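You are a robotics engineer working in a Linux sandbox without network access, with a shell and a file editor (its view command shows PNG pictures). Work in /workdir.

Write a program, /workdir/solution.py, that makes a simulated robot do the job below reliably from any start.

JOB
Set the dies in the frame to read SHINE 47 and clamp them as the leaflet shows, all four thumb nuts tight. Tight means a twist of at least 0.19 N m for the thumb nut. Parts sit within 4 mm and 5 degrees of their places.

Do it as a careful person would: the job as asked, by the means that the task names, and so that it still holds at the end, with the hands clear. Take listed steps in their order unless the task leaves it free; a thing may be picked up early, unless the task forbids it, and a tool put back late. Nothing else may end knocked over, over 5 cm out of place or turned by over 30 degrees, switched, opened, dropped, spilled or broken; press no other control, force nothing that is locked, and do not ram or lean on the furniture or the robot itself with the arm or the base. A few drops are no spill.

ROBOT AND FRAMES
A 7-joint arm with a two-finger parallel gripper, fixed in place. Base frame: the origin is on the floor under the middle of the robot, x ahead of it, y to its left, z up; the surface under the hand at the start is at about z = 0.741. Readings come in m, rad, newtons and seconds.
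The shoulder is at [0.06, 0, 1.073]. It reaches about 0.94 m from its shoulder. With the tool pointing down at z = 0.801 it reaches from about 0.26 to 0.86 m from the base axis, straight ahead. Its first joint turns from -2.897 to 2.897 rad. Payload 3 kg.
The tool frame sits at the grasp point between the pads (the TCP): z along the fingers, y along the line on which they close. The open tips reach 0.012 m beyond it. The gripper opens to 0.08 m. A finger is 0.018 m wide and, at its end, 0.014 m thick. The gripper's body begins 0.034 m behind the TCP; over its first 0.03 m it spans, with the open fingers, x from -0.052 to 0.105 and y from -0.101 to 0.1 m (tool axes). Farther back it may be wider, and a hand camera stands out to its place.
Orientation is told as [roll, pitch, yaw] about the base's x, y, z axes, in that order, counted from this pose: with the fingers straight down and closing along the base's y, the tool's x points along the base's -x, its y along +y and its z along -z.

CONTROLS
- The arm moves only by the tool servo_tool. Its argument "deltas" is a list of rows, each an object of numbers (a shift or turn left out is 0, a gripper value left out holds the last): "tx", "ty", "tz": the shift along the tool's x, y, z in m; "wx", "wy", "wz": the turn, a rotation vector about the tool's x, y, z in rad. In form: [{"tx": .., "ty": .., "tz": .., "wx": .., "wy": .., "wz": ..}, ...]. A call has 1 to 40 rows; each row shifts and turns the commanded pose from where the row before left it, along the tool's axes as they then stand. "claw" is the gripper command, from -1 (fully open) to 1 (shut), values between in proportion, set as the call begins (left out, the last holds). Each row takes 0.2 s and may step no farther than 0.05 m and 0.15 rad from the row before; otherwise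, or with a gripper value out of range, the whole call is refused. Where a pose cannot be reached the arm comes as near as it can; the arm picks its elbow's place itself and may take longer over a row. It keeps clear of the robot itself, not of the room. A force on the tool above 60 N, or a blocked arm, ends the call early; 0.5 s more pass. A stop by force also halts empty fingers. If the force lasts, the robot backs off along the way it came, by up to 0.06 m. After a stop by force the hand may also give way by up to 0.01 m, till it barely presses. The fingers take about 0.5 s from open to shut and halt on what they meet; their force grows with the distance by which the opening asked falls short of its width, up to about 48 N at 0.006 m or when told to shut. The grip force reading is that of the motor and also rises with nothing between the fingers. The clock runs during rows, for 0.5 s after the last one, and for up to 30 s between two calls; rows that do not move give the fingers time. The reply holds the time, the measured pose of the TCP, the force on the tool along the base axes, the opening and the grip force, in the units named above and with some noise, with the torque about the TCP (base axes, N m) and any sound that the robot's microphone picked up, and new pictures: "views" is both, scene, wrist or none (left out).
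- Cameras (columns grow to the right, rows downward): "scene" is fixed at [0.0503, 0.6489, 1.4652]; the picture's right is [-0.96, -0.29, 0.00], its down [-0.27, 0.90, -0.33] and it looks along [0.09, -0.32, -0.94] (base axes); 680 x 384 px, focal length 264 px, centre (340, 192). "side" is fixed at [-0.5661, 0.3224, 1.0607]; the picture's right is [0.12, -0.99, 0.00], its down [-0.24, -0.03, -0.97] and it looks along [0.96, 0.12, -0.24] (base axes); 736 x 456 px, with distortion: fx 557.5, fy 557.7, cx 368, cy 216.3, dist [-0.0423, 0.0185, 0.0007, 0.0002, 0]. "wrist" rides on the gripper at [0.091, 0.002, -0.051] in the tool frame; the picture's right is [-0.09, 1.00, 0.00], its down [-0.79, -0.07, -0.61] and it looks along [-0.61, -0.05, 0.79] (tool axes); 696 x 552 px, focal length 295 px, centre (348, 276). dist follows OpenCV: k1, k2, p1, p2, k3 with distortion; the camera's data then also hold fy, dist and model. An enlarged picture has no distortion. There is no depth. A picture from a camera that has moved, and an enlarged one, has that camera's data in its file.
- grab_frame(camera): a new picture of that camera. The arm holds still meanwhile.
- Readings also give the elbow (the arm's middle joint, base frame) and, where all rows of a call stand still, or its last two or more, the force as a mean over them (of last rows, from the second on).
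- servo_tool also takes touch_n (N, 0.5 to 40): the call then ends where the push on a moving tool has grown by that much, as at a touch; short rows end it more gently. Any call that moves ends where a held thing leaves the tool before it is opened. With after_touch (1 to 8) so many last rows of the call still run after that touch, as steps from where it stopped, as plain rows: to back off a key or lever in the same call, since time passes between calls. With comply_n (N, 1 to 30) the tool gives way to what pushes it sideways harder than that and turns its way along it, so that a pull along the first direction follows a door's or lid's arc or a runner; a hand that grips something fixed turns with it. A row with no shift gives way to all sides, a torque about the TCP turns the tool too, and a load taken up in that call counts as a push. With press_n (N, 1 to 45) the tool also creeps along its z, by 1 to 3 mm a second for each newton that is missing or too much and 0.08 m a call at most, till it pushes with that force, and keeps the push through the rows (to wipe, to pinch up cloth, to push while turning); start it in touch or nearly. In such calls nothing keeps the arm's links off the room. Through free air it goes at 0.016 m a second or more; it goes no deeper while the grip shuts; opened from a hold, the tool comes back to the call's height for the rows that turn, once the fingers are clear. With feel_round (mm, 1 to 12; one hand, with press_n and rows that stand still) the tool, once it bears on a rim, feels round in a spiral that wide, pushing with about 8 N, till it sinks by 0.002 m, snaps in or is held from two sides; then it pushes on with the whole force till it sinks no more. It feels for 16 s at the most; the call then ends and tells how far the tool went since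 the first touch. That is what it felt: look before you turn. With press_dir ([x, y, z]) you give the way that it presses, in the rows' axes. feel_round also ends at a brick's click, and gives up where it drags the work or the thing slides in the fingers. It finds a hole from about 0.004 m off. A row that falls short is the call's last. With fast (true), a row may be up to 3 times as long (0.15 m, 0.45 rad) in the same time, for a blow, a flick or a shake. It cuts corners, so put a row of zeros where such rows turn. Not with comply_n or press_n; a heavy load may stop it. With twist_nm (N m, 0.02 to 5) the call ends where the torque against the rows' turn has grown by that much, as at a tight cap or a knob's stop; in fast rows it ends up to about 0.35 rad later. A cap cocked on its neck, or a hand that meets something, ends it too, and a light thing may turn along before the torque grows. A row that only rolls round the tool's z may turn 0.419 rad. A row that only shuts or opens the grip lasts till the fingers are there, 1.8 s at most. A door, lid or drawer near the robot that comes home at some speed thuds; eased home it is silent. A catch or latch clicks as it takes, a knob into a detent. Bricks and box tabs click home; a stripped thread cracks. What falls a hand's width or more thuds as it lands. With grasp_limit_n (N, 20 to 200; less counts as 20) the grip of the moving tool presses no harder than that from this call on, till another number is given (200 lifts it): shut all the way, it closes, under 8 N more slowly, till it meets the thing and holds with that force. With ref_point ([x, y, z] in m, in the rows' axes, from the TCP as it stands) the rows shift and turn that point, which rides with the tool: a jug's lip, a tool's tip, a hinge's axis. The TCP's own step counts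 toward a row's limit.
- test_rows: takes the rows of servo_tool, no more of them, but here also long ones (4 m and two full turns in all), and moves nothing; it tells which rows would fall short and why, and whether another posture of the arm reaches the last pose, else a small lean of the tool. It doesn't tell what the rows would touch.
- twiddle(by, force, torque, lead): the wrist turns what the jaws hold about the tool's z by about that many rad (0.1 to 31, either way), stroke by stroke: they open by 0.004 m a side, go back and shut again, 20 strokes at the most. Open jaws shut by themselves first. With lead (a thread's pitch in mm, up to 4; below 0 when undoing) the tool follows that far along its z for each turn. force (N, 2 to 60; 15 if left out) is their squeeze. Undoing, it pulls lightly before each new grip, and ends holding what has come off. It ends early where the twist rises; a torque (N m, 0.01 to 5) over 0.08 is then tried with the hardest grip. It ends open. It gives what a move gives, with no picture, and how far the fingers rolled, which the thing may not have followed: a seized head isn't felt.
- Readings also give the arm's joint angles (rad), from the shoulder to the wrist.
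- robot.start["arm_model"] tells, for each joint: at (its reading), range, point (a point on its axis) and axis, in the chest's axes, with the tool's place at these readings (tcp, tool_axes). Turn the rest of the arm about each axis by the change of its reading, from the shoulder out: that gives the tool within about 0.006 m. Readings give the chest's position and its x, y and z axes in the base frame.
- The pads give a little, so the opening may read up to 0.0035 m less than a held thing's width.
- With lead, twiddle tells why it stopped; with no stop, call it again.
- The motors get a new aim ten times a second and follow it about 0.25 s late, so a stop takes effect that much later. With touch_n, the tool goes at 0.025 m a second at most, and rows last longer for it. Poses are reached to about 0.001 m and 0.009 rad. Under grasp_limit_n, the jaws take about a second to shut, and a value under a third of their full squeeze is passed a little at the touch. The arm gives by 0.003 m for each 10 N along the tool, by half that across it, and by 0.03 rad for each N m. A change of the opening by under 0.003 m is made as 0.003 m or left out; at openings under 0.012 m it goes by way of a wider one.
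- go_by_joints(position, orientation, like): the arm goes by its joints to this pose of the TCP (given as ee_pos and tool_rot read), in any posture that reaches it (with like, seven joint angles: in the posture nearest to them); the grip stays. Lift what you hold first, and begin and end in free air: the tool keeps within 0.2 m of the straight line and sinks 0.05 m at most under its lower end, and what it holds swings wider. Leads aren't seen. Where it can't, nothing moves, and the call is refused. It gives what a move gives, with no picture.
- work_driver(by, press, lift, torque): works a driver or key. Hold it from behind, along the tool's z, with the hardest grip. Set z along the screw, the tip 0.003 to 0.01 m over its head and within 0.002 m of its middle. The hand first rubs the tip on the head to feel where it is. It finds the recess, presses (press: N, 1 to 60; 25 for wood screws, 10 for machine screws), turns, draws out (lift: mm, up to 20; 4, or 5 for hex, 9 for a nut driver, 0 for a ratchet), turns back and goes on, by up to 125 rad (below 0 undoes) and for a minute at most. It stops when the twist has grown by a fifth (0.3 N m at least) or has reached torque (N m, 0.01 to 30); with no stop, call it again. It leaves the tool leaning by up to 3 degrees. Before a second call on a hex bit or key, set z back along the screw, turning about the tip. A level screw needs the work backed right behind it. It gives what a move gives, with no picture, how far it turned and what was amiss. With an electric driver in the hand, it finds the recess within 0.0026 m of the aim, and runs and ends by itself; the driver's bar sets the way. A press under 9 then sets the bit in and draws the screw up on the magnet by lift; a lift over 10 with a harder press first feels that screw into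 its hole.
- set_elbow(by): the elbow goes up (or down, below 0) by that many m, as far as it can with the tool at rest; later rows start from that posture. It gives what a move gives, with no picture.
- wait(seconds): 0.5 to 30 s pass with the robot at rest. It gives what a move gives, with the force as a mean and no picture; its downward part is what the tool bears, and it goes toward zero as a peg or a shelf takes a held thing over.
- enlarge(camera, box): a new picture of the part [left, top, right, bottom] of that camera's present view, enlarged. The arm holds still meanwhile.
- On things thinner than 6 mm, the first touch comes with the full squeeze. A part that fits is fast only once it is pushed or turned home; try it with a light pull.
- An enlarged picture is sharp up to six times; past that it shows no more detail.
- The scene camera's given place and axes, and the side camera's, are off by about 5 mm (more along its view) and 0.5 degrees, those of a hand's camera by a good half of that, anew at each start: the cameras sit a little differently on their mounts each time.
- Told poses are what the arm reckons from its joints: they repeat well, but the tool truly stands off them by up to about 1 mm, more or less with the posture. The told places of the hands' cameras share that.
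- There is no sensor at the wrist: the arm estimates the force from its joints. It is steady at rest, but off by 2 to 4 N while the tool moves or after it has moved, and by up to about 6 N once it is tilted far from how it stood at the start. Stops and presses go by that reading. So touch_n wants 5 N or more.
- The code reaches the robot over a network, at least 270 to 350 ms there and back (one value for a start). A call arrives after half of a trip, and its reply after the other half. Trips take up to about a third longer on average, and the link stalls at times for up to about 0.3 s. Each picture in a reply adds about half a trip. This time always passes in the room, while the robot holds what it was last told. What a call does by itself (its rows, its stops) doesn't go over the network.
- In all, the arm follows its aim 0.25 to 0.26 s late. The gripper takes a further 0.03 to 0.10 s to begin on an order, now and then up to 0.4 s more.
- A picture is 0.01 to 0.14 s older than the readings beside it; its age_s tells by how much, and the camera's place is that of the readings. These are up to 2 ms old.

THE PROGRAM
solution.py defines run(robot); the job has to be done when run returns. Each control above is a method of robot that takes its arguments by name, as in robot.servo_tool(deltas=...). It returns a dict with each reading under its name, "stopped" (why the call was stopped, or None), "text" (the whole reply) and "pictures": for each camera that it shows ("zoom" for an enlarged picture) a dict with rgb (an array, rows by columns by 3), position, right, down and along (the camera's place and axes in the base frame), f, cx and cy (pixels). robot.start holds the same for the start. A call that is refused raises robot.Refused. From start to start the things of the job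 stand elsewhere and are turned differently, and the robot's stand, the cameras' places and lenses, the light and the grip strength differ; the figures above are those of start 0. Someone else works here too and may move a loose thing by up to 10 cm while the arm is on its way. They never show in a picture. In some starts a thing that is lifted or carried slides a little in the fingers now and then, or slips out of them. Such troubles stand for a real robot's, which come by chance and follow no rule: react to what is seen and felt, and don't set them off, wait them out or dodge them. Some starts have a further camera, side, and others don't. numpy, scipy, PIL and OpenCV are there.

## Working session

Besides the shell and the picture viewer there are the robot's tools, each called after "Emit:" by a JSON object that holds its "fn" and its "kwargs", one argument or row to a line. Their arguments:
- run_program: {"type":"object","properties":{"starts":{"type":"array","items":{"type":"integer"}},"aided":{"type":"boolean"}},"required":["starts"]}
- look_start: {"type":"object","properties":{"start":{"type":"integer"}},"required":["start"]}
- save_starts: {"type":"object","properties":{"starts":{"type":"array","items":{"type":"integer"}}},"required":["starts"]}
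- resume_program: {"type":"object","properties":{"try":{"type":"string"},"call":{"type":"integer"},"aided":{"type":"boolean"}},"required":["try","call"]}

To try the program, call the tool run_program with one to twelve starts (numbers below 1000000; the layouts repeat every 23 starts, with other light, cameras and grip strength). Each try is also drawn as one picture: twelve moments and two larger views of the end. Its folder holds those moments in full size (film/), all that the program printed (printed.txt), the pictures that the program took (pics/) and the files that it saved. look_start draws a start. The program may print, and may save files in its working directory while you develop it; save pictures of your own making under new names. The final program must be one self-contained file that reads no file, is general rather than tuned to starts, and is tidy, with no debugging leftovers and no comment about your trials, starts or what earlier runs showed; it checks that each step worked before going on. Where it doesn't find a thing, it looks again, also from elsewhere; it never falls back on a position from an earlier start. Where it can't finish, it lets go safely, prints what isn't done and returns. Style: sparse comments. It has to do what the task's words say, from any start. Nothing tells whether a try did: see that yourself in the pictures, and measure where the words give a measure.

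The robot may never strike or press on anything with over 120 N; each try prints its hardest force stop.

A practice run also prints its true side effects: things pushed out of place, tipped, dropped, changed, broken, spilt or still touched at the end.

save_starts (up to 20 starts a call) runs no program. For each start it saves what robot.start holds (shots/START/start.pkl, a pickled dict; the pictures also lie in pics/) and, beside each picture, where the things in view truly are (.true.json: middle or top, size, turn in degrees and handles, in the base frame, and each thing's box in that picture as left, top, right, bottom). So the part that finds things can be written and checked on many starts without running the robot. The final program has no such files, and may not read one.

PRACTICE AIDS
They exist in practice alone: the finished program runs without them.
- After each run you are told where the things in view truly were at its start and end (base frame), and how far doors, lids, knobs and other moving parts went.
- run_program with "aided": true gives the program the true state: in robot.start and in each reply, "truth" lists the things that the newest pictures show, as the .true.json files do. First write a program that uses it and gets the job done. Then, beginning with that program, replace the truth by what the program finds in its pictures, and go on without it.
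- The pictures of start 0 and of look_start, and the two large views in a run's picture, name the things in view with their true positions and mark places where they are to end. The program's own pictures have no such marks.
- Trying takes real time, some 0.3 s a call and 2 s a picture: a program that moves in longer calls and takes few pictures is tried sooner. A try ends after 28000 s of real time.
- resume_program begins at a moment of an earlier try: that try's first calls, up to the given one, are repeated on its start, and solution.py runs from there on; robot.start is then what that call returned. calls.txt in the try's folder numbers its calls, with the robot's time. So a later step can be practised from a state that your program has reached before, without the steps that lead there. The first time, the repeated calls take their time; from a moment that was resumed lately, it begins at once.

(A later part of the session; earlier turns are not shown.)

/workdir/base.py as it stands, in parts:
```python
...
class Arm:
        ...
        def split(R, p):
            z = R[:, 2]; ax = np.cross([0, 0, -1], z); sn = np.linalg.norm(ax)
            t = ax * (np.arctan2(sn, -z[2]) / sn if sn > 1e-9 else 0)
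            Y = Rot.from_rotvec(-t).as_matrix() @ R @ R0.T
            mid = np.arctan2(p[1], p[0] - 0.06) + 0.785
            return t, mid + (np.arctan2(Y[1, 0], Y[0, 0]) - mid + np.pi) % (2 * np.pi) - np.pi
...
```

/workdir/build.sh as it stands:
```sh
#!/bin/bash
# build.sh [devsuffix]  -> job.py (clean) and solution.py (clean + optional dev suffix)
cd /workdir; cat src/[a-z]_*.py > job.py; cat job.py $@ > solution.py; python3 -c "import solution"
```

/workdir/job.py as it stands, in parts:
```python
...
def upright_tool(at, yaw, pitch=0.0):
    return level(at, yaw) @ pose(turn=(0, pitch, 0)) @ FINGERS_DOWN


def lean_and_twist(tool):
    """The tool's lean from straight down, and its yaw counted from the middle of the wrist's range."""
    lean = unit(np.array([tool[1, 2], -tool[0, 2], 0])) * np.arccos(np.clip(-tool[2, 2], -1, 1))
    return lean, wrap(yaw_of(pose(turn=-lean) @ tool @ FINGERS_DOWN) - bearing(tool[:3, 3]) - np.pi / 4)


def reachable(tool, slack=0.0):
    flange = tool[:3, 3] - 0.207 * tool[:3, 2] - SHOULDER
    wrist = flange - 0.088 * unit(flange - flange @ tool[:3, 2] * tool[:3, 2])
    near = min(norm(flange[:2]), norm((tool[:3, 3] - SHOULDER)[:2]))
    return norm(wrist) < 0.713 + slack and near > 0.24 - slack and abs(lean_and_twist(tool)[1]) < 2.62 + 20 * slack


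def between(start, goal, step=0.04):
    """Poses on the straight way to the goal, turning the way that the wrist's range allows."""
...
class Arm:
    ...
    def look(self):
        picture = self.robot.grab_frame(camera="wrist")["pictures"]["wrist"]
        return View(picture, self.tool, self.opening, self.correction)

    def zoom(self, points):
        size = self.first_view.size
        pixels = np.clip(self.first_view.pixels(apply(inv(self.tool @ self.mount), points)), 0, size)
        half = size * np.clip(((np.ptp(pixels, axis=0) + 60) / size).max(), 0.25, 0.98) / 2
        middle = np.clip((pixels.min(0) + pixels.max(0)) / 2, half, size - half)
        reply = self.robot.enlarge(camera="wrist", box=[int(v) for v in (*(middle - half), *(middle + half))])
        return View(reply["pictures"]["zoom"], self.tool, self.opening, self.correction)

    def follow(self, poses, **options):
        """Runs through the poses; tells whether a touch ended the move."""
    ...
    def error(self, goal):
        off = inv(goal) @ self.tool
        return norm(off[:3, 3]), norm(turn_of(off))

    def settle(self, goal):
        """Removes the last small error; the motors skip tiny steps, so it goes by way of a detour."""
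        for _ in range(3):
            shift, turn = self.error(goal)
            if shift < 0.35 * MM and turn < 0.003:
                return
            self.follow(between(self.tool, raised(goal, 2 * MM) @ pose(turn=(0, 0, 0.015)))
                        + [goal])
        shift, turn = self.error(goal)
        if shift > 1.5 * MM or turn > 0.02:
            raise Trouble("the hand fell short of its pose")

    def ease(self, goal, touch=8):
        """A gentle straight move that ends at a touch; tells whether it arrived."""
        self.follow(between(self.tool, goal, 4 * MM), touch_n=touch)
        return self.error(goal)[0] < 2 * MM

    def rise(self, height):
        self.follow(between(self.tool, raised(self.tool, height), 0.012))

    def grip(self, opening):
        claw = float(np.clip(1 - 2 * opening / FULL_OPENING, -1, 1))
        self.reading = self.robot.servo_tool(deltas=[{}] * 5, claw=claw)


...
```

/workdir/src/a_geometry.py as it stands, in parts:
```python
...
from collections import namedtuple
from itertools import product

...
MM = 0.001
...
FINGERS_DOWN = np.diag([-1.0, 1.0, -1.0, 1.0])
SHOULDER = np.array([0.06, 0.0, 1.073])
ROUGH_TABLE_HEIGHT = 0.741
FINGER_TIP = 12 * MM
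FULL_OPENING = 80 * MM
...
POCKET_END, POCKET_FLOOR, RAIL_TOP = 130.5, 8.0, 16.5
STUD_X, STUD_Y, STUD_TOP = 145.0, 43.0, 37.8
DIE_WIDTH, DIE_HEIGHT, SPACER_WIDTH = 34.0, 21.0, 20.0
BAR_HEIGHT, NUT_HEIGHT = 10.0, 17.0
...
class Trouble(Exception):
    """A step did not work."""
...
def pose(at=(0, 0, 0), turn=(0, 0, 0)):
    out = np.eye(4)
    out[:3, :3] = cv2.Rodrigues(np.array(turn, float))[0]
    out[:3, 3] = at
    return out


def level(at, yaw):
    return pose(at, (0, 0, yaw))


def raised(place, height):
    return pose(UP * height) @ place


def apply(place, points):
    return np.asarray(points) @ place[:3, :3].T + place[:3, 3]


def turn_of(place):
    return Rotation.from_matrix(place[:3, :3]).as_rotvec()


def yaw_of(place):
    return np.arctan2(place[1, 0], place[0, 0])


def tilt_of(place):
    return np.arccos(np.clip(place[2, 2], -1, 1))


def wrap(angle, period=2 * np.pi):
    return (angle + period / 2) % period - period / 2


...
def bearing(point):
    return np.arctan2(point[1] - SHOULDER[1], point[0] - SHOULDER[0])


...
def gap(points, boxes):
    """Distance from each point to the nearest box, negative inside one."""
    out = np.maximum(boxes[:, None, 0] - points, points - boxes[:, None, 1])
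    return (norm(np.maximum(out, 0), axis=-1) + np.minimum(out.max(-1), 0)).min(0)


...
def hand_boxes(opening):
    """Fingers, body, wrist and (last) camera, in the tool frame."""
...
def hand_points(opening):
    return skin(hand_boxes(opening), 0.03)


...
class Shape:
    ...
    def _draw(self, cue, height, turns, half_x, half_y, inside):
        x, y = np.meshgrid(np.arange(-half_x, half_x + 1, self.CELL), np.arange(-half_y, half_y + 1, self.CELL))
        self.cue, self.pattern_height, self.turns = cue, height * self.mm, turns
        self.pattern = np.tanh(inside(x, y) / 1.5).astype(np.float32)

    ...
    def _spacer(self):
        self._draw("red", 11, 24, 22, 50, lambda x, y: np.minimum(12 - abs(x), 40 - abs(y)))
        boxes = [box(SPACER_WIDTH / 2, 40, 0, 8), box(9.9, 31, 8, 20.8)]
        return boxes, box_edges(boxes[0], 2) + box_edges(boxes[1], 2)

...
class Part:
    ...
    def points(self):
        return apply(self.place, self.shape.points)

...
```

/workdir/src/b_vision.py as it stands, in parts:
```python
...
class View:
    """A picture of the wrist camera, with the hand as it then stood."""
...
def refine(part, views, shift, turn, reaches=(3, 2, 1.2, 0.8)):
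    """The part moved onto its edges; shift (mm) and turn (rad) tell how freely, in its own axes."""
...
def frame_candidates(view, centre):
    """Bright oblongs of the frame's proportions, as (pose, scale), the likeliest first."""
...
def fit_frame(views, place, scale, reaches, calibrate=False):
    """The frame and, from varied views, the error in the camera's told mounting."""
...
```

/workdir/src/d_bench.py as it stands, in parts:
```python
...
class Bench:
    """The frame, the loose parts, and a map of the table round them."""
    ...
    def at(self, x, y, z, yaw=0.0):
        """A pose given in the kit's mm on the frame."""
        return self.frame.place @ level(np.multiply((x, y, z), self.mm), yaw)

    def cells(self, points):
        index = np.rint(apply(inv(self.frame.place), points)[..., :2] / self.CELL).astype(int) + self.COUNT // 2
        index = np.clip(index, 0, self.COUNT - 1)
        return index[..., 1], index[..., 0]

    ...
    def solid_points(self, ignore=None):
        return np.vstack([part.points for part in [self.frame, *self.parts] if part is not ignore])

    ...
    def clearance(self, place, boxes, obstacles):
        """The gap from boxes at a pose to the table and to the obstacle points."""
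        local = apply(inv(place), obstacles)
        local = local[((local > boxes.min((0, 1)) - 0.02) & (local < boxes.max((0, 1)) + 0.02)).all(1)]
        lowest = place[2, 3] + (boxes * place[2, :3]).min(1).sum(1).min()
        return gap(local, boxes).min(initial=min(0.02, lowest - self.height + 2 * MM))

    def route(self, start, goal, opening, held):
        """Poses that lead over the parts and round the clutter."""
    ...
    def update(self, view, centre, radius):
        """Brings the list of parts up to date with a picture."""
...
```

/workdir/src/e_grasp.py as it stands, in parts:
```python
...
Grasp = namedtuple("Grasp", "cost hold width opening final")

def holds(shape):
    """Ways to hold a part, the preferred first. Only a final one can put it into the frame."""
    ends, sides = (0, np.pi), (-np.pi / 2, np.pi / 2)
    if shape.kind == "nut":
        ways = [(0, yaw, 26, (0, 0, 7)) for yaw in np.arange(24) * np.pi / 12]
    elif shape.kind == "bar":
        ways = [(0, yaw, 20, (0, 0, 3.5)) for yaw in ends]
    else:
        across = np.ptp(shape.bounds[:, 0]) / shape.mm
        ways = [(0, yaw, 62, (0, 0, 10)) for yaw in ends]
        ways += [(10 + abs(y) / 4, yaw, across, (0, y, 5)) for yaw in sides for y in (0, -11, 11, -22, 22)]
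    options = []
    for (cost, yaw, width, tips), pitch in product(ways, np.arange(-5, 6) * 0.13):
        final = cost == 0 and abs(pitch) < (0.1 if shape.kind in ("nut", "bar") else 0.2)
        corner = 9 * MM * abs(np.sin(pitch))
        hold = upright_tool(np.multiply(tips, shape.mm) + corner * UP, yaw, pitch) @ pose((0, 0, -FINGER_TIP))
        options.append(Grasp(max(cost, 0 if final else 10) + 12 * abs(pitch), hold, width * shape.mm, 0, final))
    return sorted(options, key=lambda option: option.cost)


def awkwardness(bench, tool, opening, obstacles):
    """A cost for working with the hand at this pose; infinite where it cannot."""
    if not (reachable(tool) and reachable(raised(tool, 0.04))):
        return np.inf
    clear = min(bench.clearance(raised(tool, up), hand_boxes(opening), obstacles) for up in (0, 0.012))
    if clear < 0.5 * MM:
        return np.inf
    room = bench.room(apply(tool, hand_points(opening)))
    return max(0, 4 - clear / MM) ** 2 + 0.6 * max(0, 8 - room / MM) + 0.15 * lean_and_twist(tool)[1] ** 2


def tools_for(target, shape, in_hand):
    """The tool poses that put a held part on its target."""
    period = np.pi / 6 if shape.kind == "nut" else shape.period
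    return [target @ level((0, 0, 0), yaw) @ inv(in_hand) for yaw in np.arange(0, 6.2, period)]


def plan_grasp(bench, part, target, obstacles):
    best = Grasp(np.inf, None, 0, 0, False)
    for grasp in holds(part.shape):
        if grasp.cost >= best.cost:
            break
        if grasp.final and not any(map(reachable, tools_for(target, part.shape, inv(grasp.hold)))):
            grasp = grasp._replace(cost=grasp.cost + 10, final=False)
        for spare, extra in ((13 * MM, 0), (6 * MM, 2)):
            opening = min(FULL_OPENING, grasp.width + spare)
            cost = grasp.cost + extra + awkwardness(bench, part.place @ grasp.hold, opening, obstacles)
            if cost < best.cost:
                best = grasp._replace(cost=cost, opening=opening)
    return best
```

```bash
cd /workdir && ls runs/010_start0/pics | head -8; head -12 runs/010_start0/calls.txt | cut -c1-150; df -h . | tail -1
python3 - <<'E'
s=open('/workdir/src/e_grasp.py').read()
s=s.replace('''        ways = [(0, yaw, 20, (0, 0, 3.5)) for yaw in ends]
''','''        ways = [(0, yaw, 20, (0, 0, 3.5)) for yaw in ends]
        ways += [(10 + abs(x) / 50, yaw, 20, (x, 0, 3.5)) for yaw in ends for x in (-150, -100, -50, 50, 100, 150)]
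''')
s+='''def plan_set_down(bench, held, tool, opening, target, dragging):
    """A tool pose that leaves the held part on free table, where it can be taken properly."""
    now, obstacles = tool @ held.place, bench.solid_points()
    step, turns = (0.01, (0, -0.1, 0.1)) if dragging else (0.03, np.arange(-3, 5) * np.pi / 4)
    moves = product(np.arange(-12, 13) * step, np.arange(-12, 13) * step, turns)
    best, least = None, np.inf
    for effort, x, y, turn in sorted((20 * np.hypot(x, y) + abs(turn), x, y, turn) for x, y, turn in moves):
        if effort >= least:
            break
        part = Part(held.shape, level((now[0, 3] + x, now[1, 3] + y, bench.height), yaw_of(now) + turn))
        goal = part.place @ inv(held.place)
        if not reachable(goal) or bench.inland[bench.cells(part.points[::7])].min() < 0.015:
            continue
        if bench.clearance(part.place, part.shape.boxes, obstacles) < 0.012:
            continue
        if dragging and min(bench.clearance(way @ held.place, part.shape.boxes, obstacles)
                            for way in between(tool, goal, 0.01)) < 0:
            continue
        cost = effort + awkwardness(bench, goal, opening + 0.01, obstacles)
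        cost += plan_grasp(bench, part, target, obstacles, min(9, least - cost)).cost
        if cost < least:
            best, least = goal, cost
    if best is None:
        raise Trouble(f"no free place for the {held.kind}")
    return best


def plan_push(bench, bar, target):
    """Start and end for shut fingers that push a hemmed-in bar along till an end can be gripped."""
    obstacles, plans = bench.solid_points(bar), []
    for side, yaw in product((-1, 1), (-np.pi / 2, np.pi / 2)):
        start = bar.place @ upright_tool((-side * (bar.shape.bounds[1, 0] + 0.02), 0, FINGER_TIP + 4 * MM), yaw)
        cost = awkwardness(bench, start, 0, obstacles)
        for length in np.arange(0.02, 0.13, 0.015):
            pushed = Part(bar.shape, bar.place @ pose((side * length, 0, 0)))
            cost += 1 + 30 * (bench.clearance(pushed.place, bar.shape.boxes, obstacles) < 0)
            end = pose(bar.place[:3, 0] * side * (length + 6 * MM)) @ start
            plans.append((cost + plan_grasp(bench, pushed, target, obstacles, 16).cost, start, end))
    cost, start, end = min(plans, key=lambda plan: plan[0])
    if np.isinf(cost):
        raise Trouble("no way to free the bar")
    return start, end


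'''
s=s.replace('''def plan_grasp(bench, part, target, obstacles):
    best = Grasp(np.inf, None, 0, 0, False)
    for grasp in holds(part.shape):
        if grasp.cost >= best.cost:''','''def plan_grasp(bench, part, target, obstacles, limit=np.inf):
    best = Grasp(np.inf, None, 0, 0, False)
    for grasp in holds(part.shape):
        if grasp.cost >= min(best.cost, limit):''').replace("            if cost < best.cost:","            if cost < min(best.cost, limit):")
s=s.replace("def holds(shape):","@cache\ndef holds(shape):")
s=s.replace('''    clear = min(bench.clearance(raised(tool, up), hand_boxes(opening), obstacles) for up in (0, 0.012))
    if clear < 0.5 * MM:
        return np.inf
    room = bench.room(apply(tool, hand_points(opening)))
    return max(0, 4 - clear / MM) ** 2 + 0.6 * max(0, 8 - room / MM) + 0.15 * lean_and_twist(tool)[1] ** 2
''','''    points = apply(tool, hand_points(opening))
    clear = min(bench.clearance(raised(tool, up), hand_boxes(opening), obstacles) for up in (0, 0.012))
    if clear < 0.5 * MM or points[:, 2].min() < bench.height:
        return np.inf
    return (max(0, 4 - clear / MM) ** 2 + 0.6 * max(0, 8 - bench.room(points) / MM)
            + 0.15 * lean_and_twist(tool)[1] ** 2)
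''')
open('/workdir/src/e_grasp.py','w').write(s)
s=open('/workdir/src/d_bench.py').read()
s=s.replace('''        lowest = place[2, 3] + (boxes * place[2, :3]).min(1).sum(1).min()
        return gap(local, boxes).min(initial=min(0.02, lowest - self.height + 2 * MM))''','''        return gap(local, boxes).min(initial=0.02)''').replace("to the table and to the obstacle points","to the obstacle points")
open('/workdir/src/d_bench.py','w').write(s)
s=open('/workdir/src/a_geometry.py').read()
s=s.replace("from itertools","from functools import cache\nfrom itertools").replace('self._draw("red", 11, 24, 22, 50,','self._draw("red", 11, 24, 22, 60,')
open('/workdir/src/a_geometry.py','w').write(s)
E
cat > src/f_survey.py <<'E'
# ---------------------------------------------------------------- first look round

# Over the frame: x, y and height in m, yaw and pitch in degrees.
CALIBRATION_POSES = (
    (-0.2, 0, 0.22, 0, 0), (-0.14, 0, 0.075, 0, 0), (0, 0, 0.075, 0, 0), (0.1, 0, 0.075, 0, 0),
    (0.1, 0, 0.14, 0, 25), (0.13, -0.02, 0.09, 45, 0), (0.13, 0, 0.075, 90, 0), (0, 0, 0.22, 90, 0),
    (0, -0.1, 0.14, 90, -20), (0, 0.03, 0.16, 90, 20), (-0.13, 0, 0.075, 90, 0), (-0.13, -0.02, 0.09, 135, 0),
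    (-0.1, 0, 0.14, 180, 25), (-0.1, 0, 0.075, 180, 0), (0, 0, 0.075, 180, 0), (0.14, 0, 0.075, 180, 0),
    (0.2, 0, 0.22, 180, 0))


def sweep(arm):
    """Looks down from high up, from the hand's own bearing outward, till the frame's surroundings are seen."""
    bearings = list(bearing(arm.tool[:3, 3]) + 0.42 * np.arange(-7, 8))
    middle, frame, sights = bearings[7] - 0.1, None, []
    arm.rise(max(0, ROUGH_TABLE_HEIGHT + 0.38 - arm.tool[2, 3]))
    while bearings := sorted((b for b in bearings if abs(b) < 2.5), key=lambda b: abs(b - middle)):
        heading = bearings.pop(0)
        if frame and abs(heading - middle) > 1.1:
            break
        ground = level((*SHOULDER[:2], ROUGH_TABLE_HEIGHT), heading)
        arm.follow(between(arm.tool, ground @ upright_tool((0.51, 0, 0.38), 0, 0.26)))
        view, centre = arm.look(), apply(ground, (0.58, 0, 0))
        sights.append((view, centre))
        for place, scale in frame_candidates(view, centre):
            found, _ = fit_frame([view], place, scale, (14, 10, 7, 5, 3))
            found.score -= abs(np.log(found.shape.mm / MM)) ** 2 * 8
            if found.score > (frame.score if frame else 0.8):
                frame, middle = found, bearing(found.centre)
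    if frame is None:
        raise Trouble("the frame is not to be seen")
    return frame, sights


def survey(arm):
    """Finds the frame, calibrates the wrist camera on it, and maps the table."""
    frame, sights = sweep(arm)
    far_views, near_views = [view for view, _ in sights], []
    frame, _ = fit_frame(far_views, frame.place, frame.shape.mm / MM, (10, 7, 5, 3), calibrate=True)
    for *at, yaw, pitch in CALIBRATION_POSES:
        tool = frame.place @ upright_tool(at, *np.radians([yaw, pitch]))
        if reachable(tool):
            arm.follow(between(arm.tool, tool))
            near_views.append(arm.look())
    frame, arm.correction = fit_frame(near_views + far_views, frame.place, frame.shape.mm / MM,
                                      (10, 7, 5, 3, 2, 1.5, 1, 0.7, 0.7), calibrate=True)
    if frame.score < 0.7:
        raise Trouble("the frame could not be measured")
    arm.mount = arm.mount @ arm.correction
    for view in far_views:
        view.camera = view.camera @ arm.correction
    bench = Bench(frame, far_views)
    for view, centre in sights:
        bench.update(view, centre, 0.36)
    return bench


E
cat > src/g_job.py <<'E'
# ---------------------------------------------------------------- handling

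class Handler:
    """Finds, takes and puts down loose parts."""

    def __init__(self, arm, bench):
        self.arm, self.bench = arm, bench

    def travel(self, goal):
        self.arm.follow(self.bench.route(self.arm.tool, goal, self.arm.opening, self.arm.held))
        if self.arm.error(goal)[0] > 0.012:
            raise Trouble("the hand fell short of its pose")

    def hover(self, goal, height):
        self.travel(raised(goal, height + 0.008))
        self.arm.settle(raised(goal, height))

    def view_from(self, point, distance=0.27):
        options = []
        for turn, pitch in product((0, -0.5, 0.5, 1.0), (0.4, 0.25, 0.1, -0.05)):
            camera = upright_tool((0, 0, 0), bearing(point) + turn, pitch) @ self.arm.mount
            tool = pose(point - apply(camera, (0, -0.1 * distance, distance))) @ camera @ inv(self.arm.mount)
            crowding = max(0, 0.02 - self.bench.room(apply(tool, hand_points(FULL_OPENING))))
            options.append((abs(turn) - 2 * pitch + 100 * crowding + 100 * (not reachable(tool)), tool))
        return min(options, key=lambda option: option[0])[1]

    def scan(self, point):
        self.travel(self.view_from(point))
        self.arm.grip(FULL_OPENING)
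        self.bench.update(self.arm.look(), point, 0.24)

    def measure(self, part, shift=(3, 3, 1), turn=(0.03, 0.03, 0.05)):
        """A close look at a part that is in view; small tilts are put down to noise."""
        seen = refine(part, [self.arm.zoom(part.points)], shift, turn)
        if seen.score < 0.5:
            raise Trouble(f"the {part.kind} is not where it was expected")
        part.place = seen.place
        if tilt_of(seen.place) < {"bar": 0.012, "nut": 0.1}.get(part.kind, 0.04):
            part.place = level(seen.centre - part.shape.middle, yaw_of(seen.place))
        return part

    def search_spots(self):
        grid = np.zeros_like(self.bench.bare)
        grid[::50, ::50] = True
        spots = self.bench.spots(grid & (self.bench.inland > -0.03))
        return sorted((spot for spot in spots if norm((spot - SHOULDER)[:2]) < 0.95),
                      key=lambda spot: norm(spot - self.arm.tool[:3, 3]))

    def locate(self, kind, target):
        """Looks for a loose part where one was last seen, and then all over the table."""
        def effort(part):
            distance = norm(part.centre - target[:3, 3])
            return 0 if distance < 0.04 else 1 + distance * (-1 if kind == "bar" else 1)

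        spots, looked_at = self.search_spots(), None
        for _ in range(len(spots) + 10):
            part = min((p for p in self.bench.parts if p.kind == kind and not p.fixed), key=effort, default=None)
            if part and looked_at is not None and norm(part.centre - looked_at) < 0.04:
                try:
                    return self.measure(part)
                except Trouble:
                    self.bench.parts.remove(part)
            elif part or spots:
                looked_at = part.centre if part else spots.pop(0)
                self.scan(looked_at)
        raise Trouble(f"the {kind} is not to be found")

    def seize(self, part, grasp):
        arm = self.arm
        arm.grip(grasp.opening)
        self.travel(raised(part.place @ grasp.hold, 0.04))
        self.measure(part, shift=(0.3, 2, 0.7) if part.kind == "bar" else (2, 2, 0.7))
        tool = part.place @ grasp.hold
        arm.settle(raised(tool, 0.02))
        if not arm.ease(tool):
            raise Trouble(f"the fingers met something on the way to the {part.kind}")
        arm.grip(0)
        if abs(arm.opening - grasp.width) > 4 * MM:
            raise Trouble(f"the grip missed the {part.kind}")
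        self.bench.parts.remove(part)
        in_hand = inv(arm.tool) @ part.place
        arm.held = Part(part.shape, pose(in_hand[:3, 3] * (1, 0, 1), turn_of(inv(grasp.hold))))

    def let_go(self):
        part, self.arm.held = Part(self.arm.held.shape, self.arm.tool @ self.arm.held.place), None
        self.bench.parts.append(part)
        self.arm.grip(self.arm.opening + 9 * MM)
        self.arm.rise(0.04)
        return part

    def set_down(self, target, dragging=False):
        arm = self.arm
        goal = plan_set_down(self.bench, arm.held, arm.tool, arm.opening, target, dragging)
        if dragging:
            arm.ease(raised(goal, 0.5 * MM), touch=15)
        else:
            self.travel(raised(goal, 0.015))
            arm.ease(goal)
        self.let_go()

    def check_hold(self):
        """Measures the held part in the fingers; tells by how much it has slid and tipped there."""
        held, view = self.arm.held, self.arm.zoom(apply(self.arm.tool, self.arm.held.points))
        slides = np.array([0, -4, 4]) * MM
        guesses = [Part(held.shape, self.arm.tool @ pose((x, 0, z), (0, pitch, 0)) @ held.place)
                   for x, z, pitch in product(slides, slides, (0,))]
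        across = abs(held.place[1, :3]) > 0.7
        shift, turn = np.where(across, 0.5, 3), np.where(across, 0.1, 0.005)
        fits = [refine(guess, [view], shift, turn) for guess in guesses]
        seen = max(fits, key=lambda part: part.score + 0.05 * (part is fits[0]))
        place = inv(self.arm.tool) @ seen.place
        self.arm.held = Part(held.shape, place, seen.score)
        return norm(self.arm.held.centre - held.centre), norm(turn_of(inv(held.place) @ place))

    def fetch(self, part, target):
        """Takes the part so that it can go to its target, or else moves it to where it can be so taken."""
        grasp = plan_grasp(self.bench, part, target, self.bench.solid_points(part))
        if grasp.hold is None and part.kind == "bar":
            start, end = plan_push(self.bench, part, target)
            self.arm.grip(0)
            self.hover(start, 0.02)
            if self.arm.ease(start):
                self.arm.ease(end, touch=15)
            self.arm.rise(0.04)
            return False
        if grasp.hold is None:
            raise Trouble(f"no way to grip the {part.kind}")
        if part.kind == "nut":
            spin = level((0, 0, 0), yaw_of(grasp.hold))
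            part.place, grasp = part.place @ spin, grasp._replace(hold=inv(spin) @ grasp.hold)
        self.seize(part, grasp)
        if not grasp.final:
            self.set_down(target, dragging=part.kind == "bar")
        return grasp.final

    def bring(self, target, height):
        """Carries the held part over its target; gives the tool pose that puts it there."""
        arm = self.arm
        tool = min(filter(reachable, tools_for(target, arm.held.shape, arm.held.place)),
                   key=lambda tool: abs(lean_and_twist(tool)[1]), default=None)
        if tool is None:
            raise Trouble(f"the {arm.held.kind} is held the wrong way round")
        target = tool @ arm.held.place
        self.travel(raised(tool, height + 0.008))
        self.check_hold()
        tool = target @ inv(arm.held.place)
        arm.settle(raised(tool, height))
        return tool


# ---------------------------------------------------------------- the job

class Job(Handler):
    ATTEMPTS = 10

    def offset(self, part, target):
        """How far a part is off its target: along the frame's axes in mm, and its turn in rad."""
        off = inv(target) @ part.place
        turn = 0 if part.kind == "nut" else abs(wrap(yaw_of(off), part.shape.period))
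        return abs(off[:3, 3]) / MM, max(turn, tilt_of(off))

    def sits(self, part, target, slack):
        shift, turn = self.offset(part, target)
        return (shift < slack).all() and turn < {"bar": 0.012, "nut": 0.15}.get(part.kind, 0.05)

    def recover(self, target):
        arm = self.arm
        if arm.held and arm.opening > 8 * MM:
            arm.rise(0.02)
            self.set_down(target)
        elif arm.held:
            self.let_go()
        else:
            arm.grip(arm.opening + 9 * MM)
            arm.rise(0.03)

    def install(self, kind, target, slack, put):
        """Finds and puts in a part till it is seen to sit on its target."""
        troubled = False
        for _ in range(self.ATTEMPTS):
            try:
                if troubled:
                    self.recover(target)
                troubled = False
                part = self.locate(kind, target)
                if not self.sits(part, target, slack):
                    part = put(part)
                if part and self.sits(part, target, slack):
                    part.fixed = True
                    return part
            except Trouble as trouble:
                print(f"{kind}: {trouble}; trying again")
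                troubled = True
        raise Trouble(f"the {kind} would not go into its place")

    def set_die(self, kind, x, lower_at, press):
        """Lowers a die into the pocket beside its place and slides it there, pressing a little beyond."""
        def place(at):
            return self.bench.at(at, 0, POCKET_FLOOR + 0.4)

        def put(part):
            inside = self.sits(part, place(x), (8, 2, 2))
            if not self.fetch(part, place(x)):
                return None
            if not inside and not self.arm.ease(self.bring(place(lower_at), 0.024)):
                raise Trouble("it caught on the way into the pocket")
            now = inv(place(x + press)) @ self.arm.tool @ self.arm.held.place
            self.arm.ease(pose(-now[0, 3] * place(x)[:3, 0]) @ self.arm.tool, touch=15)
            return self.measure(self.let_go())

        for part in self.bench.parts:
            part.fixed &= part.kind != kind
        self.install(kind, place(x), (1.5, 2, 2), put)

    def lay_bar(self, y):
        seat, on_studs = self.bench.at(0, y, RAIL_TOP), self.bench.at(0, y, 27.5)

        def put(part):
            if not self.fetch(part, on_studs):
                return None
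            if not self.arm.ease(self.bring(on_studs, 0.016), touch=6):
                raise Trouble("it caught on the studs")
            part = self.let_go()
            part.place = raised(part.place, seat[2, 3] - part.place[2, 3])
            return None

        self.install("bar", seat, (3, 3, 3), put)

    def start_nut(self, x, y):
        on_thread = self.bench.at(x, y, STUD_TOP - 5)

        def put(part):
            arm = self.arm
            if not self.fetch(part, on_thread):
                return None
            tool = self.bring(on_thread, 0.01)
            arm.follow(between(arm.tool, raised(tool, -4 * MM), MM), touch_n=6)
            if arm.tool[2, 3] - tool[2, 3] > 2.5 * MM:
                raise Trouble("it caught on the stud")
            arm.held = None
            self.bench.parts.append(Part(part.shape, on_thread))
            self.twiddle(2 * np.pi, 0.12)
            arm.rise(0.04)
            return self.measure(self.bench.parts[-1], shift=(1, 1, 3))

        return self.install("nut", on_thread, (3, 3, 9), put)

    def twiddle(self, angle, torque):
        """Turns the nut between the fingers; tells whether the twist rose to the torque."""
        self.arm.reading = self.arm.robot.twiddle(by=angle, force=15, torque=torque, lead=1.2)
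        return "twist" in (self.arm.reading["stopped"] or "")

    def turn_nut(self, nut, seat, angle, torque):
        arm = self.arm
        tips = (*seat[:2, 3], max(nut.place[2, 3], seat[2, 3]) + 8 * self.bench.mm)
        tool = upright_tool(tips, bearing(tips) + np.pi / 4) @ pose((0, 0, -FINGER_TIP))
        arm.grip(26 * self.bench.mm + 0.012)
        self.hover(tool, 0.014)
        if not arm.ease(tool):
            raise Trouble("the fingers met something on the way to the nut")
        stopped = self.twiddle(angle, torque)
        arm.rise(0.04)
        nut.place = raised(nut.place, max(seat[2, 3] - nut.place[2, 3], -angle / (2 * np.pi) * 1.2 * MM))
        self.measure(nut, shift=(1, 1, 3))
        return stopped

    def fit_nut(self, x, y):
        nut, seat = self.start_nut(x, y), self.bench.at(x, y, RAIL_TOP + BAR_HEIGHT)
        for _ in range(6):
            if self.turn_nut(nut, seat, 14, 0.21):
                break
        self.turn_nut(nut, seat, 1, 0.3)

    def steps(self):
        left, right = DIE_WIDTH / 2 - POCKET_END, POCKET_END - DIE_WIDTH / 2
        four = right - DIE_WIDTH
        between_words = (left + 4 * DIE_WIDTH + four) / 2
        steps = [(f"die {kind}", self.set_die, kind, left + i * DIE_WIDTH, left + i * DIE_WIDTH + 3, -0.7)
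                 for i, kind in enumerate("SHINE")]
        steps += [("die 4", self.set_die, "4", four - 3.5, four - 3.5, 0),
                  ("die 7", self.set_die, "7", right, right - 1.4, 0.7),
                  ("closing up 47", self.set_die, "4", four, four - 3, 0.7),
                  ("spacer", self.set_die, "spacer", between_words, between_words, 0)]
        rows = (("back", STUD_Y), ("front", -STUD_Y))
        steps += [(f"{row} bar", self.lay_bar, y) for row, y in rows]
        steps += [(f"{row} {end} nut", self.fit_nut, x, y) for row, y in rows
                  for end, x in (("left", -STUD_X), ("right", STUD_X))]
        return steps


def run(robot):
    arm = Arm(robot)
    job = Job(arm, survey(arm))
    steps = job.steps()
    try:
        while steps:
            name, action, *arguments = steps[0]
            action(*arguments)
            print("Done:", name)
            steps.pop(0)
    except (Trouble, robot.Refused) as trouble:
        print(f"Stopped: {trouble}. Not done:", ", ".join(step[0] for step in steps))
        job.recover(job.bench.frame.place)
    job.travel(job.view_from(job.bench.frame.centre, 0.3))
E
cat > devlog.py <<'E'


# ======== DEV ONLY ========
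import pickle as _pk, time as _time, traceback as _tb, sys as _sys
np.set_printoptions(suppress=True, precision=1, linewidth=200)
_LOG = []; _D = dict(views={}, fits=[], scans=[]); _S = dict(n=0, clock=0, bench=None, truth=None)
def _log(*a): _LOG.append(f"[{_S['n']} {_S['clock']:.0f}s] " + ' '.join(map(str, a)))
class _Robot:
    def __init__(s, r): s._r = r; s.start = r.start; s.Refused = r.Refused
    def __getattr__(s, name):
        f = getattr(s._r, name)
        def call(**kw):
            _S['n'] += 1
            r = f(**kw); _S['clock'] = r.get('clock', _S['clock'])
            if r.get('truth'): _S['truth'] = r['truth']
            snd = [l for l in r['text'].split('\n') if any(w in l for w in ('sound', 'thud', 'crack', 'click', 'heard'))]
            if r['stopped'] or name == 'twiddle' or snd or 'press_n' in kw:
                _log(name, {k: (round(v, 2) if isinstance(v, float) else v) for k, v in kw.items() if k != 'deltas'}, '->', (r['stopped'] or '')[:60], r.get('ee_pos'), r.get('wrist_force'), 'w', r.get('width'), r.get('fingers rolled', ''), snd or '')
            return r
        return call
_vi = View.__init__
def _view_init(s, picture, tool, opening, correction):
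    _vi(s, picture, tool, opening, correction); s.n = _S['n']
    _D['views'][s.n] = dict(pic={k: v for k, v in picture.items() if k != 'rgb'}, tool=tool, opening=opening, correction=correction, truth=_S['truth'])
View.__init__ = _view_init
def _ps(T, base=None):
    L = inv(_S['bench'].frame.place if base is None else base) @ T
    return f"{L[:3,3]*1e3} yaw {np.degrees(yaw_of(L)):.1f} tilt {np.degrees(tilt_of(L)):.1f}"
def _hook(owner, name, after=None, before=None):
    f = owner[name] if isinstance(owner, dict) else getattr(owner, name)
    def g(*a, **k):
        c = before(*a, **k) if before else None
        r = f(*a, **k)
        if after: after(r, c, *a, **k)
        return r
    if isinstance(owner, dict): owner[name] = g
    else: setattr(owner, name, g)
def _after_refine(r, c, part, views, *a, **k):
    if _sys._getframe(2).f_code.co_name == 'measure':
        d = inv(c) @ r.place
        _log(' measure', part.kind, _ps(r.place), 'd', d[:3, 3] * 1e3, f'q {r.score:.2f}')
        _D['fits'].append(('measure', part.kind, views[0].n, c, r.place, r.score))
_hook(globals(), 'refine', _after_refine, lambda part, *a, **k: part.place)
def _after_survey(b, c, arm):
    _S['bench'] = b; _D.update(frame=b.frame.place, scale=b.mm / MM, correction=arm.correction, bare=np.packbits(b.bare), parts0=[(p.kind, p.place, p.score) for p in b.parts])
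    _log('frame', np.round(b.frame.place[:3, 3] * 1e3, 1), f'yaw {np.degrees(yaw_of(b.frame.place)):.2f} S {b.mm/MM:.4f} q {b.frame.score:.2f} cal', arm.correction[:3, 3] * 1e3, turn_of(arm.correction) * 1e3, 'parts', ''.join(sorted(p.kind[0] for p in b.parts)))
_hook(globals(), 'survey', _after_survey)
def _after_update(r, c, b, view, centre, radius):
    new = [p for p in b.parts if p not in c]; gone = [p for p in c if p not in b.parts]
    _D['scans'].append((view.n, centre, radius, [(p.kind, p.place, p.fixed) for p in c]))
    if _S['bench'] and (new or gone):
        f = lambda ps: ' '.join(f"{p.kind}{apply(inv(b.frame.place), p.place[:3,3])*1e3}".replace('  ', ' ') for p in ps)
        _log(' scan +', f(new), '-', f(gone))
_hook(Bench, 'update', _after_update, lambda b, *a: list(b.parts))
def _after_hold(r, c, h, *a, **k):
    p = h.arm.held; _log(' hold', p.kind, 'slid', (p.centre - c.centre) * 1e3, 'turn', np.degrees(turn_of(p.place @ inv(c.place))), f'q {p.score:.2f}')
    _D['fits'].append(('hold', p.kind, _S['n'], h.arm.tool @ c.place, h.arm.tool @ p.place, p.score))
_hook(Handler, 'check_hold', _after_hold, lambda h, *a, **k: h.arm.held)
_hook(Handler, 'seize', lambda r, c, h, part, g: _log(' seized', part.kind, f'w {h.arm.opening*1e3:.1f}/{g.width*1e3:.1f}'),
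      lambda h, part, g: _log(' grasp', part.kind, f'cost {g.cost:.1f} final {g.final} r {norm((part.centre-SHOULDER)[:2]):.3f}', _ps(g.hold @ FINGERS_DOWN, np.eye(4))))
_hook(Handler, 'set_down', lambda r, c, h, *a, **k: _log(' set down', _ps(h.bench.parts[-1].place)))
def _after_ease(r, c, arm, goal, **k):
    e = (inv(goal) @ arm.tool)[:3, 3] * 1e3
    if norm(e) > 0.9: _log(' ease', r, e, arm.reading['wrist_force'])
_hook(Arm, 'ease', _after_ease)
_print = print
def print(*a):
    _log('>>', *a)
    if not str(a[0]).startswith('Done:'): _print(f"[{_S['n']}]", *a)
_run = run
def run(robot):
    t = _time.process_time()
    try: _run(_Robot(robot))
    except Exception: _print(_tb.format_exc()[-900:]); _log(_tb.format_exc())
    finally:
        open('log.txt', 'w').write('\n'.join(_LOG) + f'\ncpu {_time.process_time()-t:.0f}\n'); _pk.dump(_D, open('dev.pkl', 'wb'))
E
./build.sh devlog.py
```

```text
000_scene.json
000_scene.png
000_side.json
000_side.png
000_wrist.json
000_wrist.png
010_zoom.json
010_zoom.png
1 1.4 s servo_tool
2 6.0 s servo_tool
3 7.7 s servo_tool
4 9.3 s servo_tool
5 10.8 s servo_tool
6 15.4 s servo_tool
7 16.8 s servo_tool
8 17.2 s enlarge
9 17.7 s enlarge
10 18.2 s grab_frame
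11 20.9 s servo_tool
12 22.3 s servo_tool
/dev/vda        252G  2.3G   79G   3% /
```

Emit:
{"fn": "run_program", "kwargs": {
  "starts": [0],
  "aided": true
}}

```text
start 0: the program ran to its end; ended at 844 s after 440 calls; force stops 1, the hardest at 60 N; side effects: none; picture: runs/012_start0/film.png
truly, at the start (base frame, m): letter s die middle [0.298, 0.571, 0.752], turned 121.0 degrees; letter h die middle [0.02, 0.517, 0.752], turned -97.0 degrees; letter i die middle [0.102, 0.339, 0.752], turned 6.0 degrees; letter n die middle [0.132, 0.615, 0.752], turned 11.0 degrees; letter e die middle [0.582, 0.492, 0.752], turned -107.0 degrees; die spacer middle [-0.022, 0.32, 0.752], turned -97.0 degrees; figure four die middle [0.642, 0.34, 0.752], turned 158.0 degrees; figure seven die middle [0.743, 0.523, 0.752], turned 120.0 degrees; clamp bar middle [0.391, 0.29, 0.746], turned -4.0 degrees; clamp bar middle [0.376, 0.363, 0.746], turned 5.0 degrees; thumb nut middle [0.183, 0.614, 0.75], turned -94.0 degrees; thumb nut middle [0.555, 0.412, 0.75], turned -176.0 degrees; thumb nut middle [0.143, 0.476, 0.75], turned -132.0 degrees; thumb nut middle [0.513, 0.552, 0.75], turned -2.0 degrees; letter f die middle [-0.089, 0.399, 0.752], turned -41.0 degrees; leaflet middle [0.311, 0.769, 0.876], turned -7.0 degrees
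truly, at the end (base frame, m): letter s die middle [0.23, 0.476, 0.76], turned 176.0 degrees; letter h die middle [0.265, 0.473, 0.76], turned -4.0 degrees; letter i die middle [0.3, 0.47, 0.76], turned -4.0 degrees; letter n die middle [0.336, 0.467, 0.76], turned -4.0 degrees; letter e die middle [0.371, 0.465, 0.76], turned -4.0 degrees; die spacer middle [0.401, 0.462, 0.76], turned -4.0 degrees; figure four die middle [0.429, 0.461, 0.76], turned -4.0 degrees; figure seven die middle [0.464, 0.458, 0.76], turned -4.0 degrees; clamp bar middle [0.349, 0.456, 0.776], turned -5.0 degrees; clamp bar middle [0.351, 0.511, 0.763], turned 176.0 degrees; thumb nut middle [0.183, 0.614, 0.75], turned -94.0 degrees; thumb nut middle [0.555, 0.412, 0.75], turned -176.0 degrees; thumb nut middle [0.143, 0.476, 0.75], turned -132.0 degrees; thumb nut middle [0.513, 0.552, 0.75], turned -2.0 degrees; leaflet middle [0.311, 0.769, 0.876], turned -7.0 degrees
[266] spacer: the spacer is not where it was expected; trying again
[289] spacer: the spacer is not where it was expected; trying again
[327] bar: no free place for the bar; trying again
[329] bar: the bar slipped out; trying again
[349] bar: it caught on the studs; trying again
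solution.py:765: RuntimeWarning: invalid value encountered in scalar subtract
  cost += plan_grasp(bench, part, target, obstacles, min(9, least - cost)).cost
[385] bar: the fingers met something on the way to the bar; trying again
[398] bar: the fingers met something on the way to the bar; trying again
[411] bar: the fingers met something on the way to the bar; trying again
[424] bar: the fingers met something on the way to the bar; trying again
[437] bar: the fingers met something on the way to the bar; trying again
[437] Stopped: the bar would not go into its place. Not done: back bar, front bar, back left nut, back right nut, front left nut, front right nut
```

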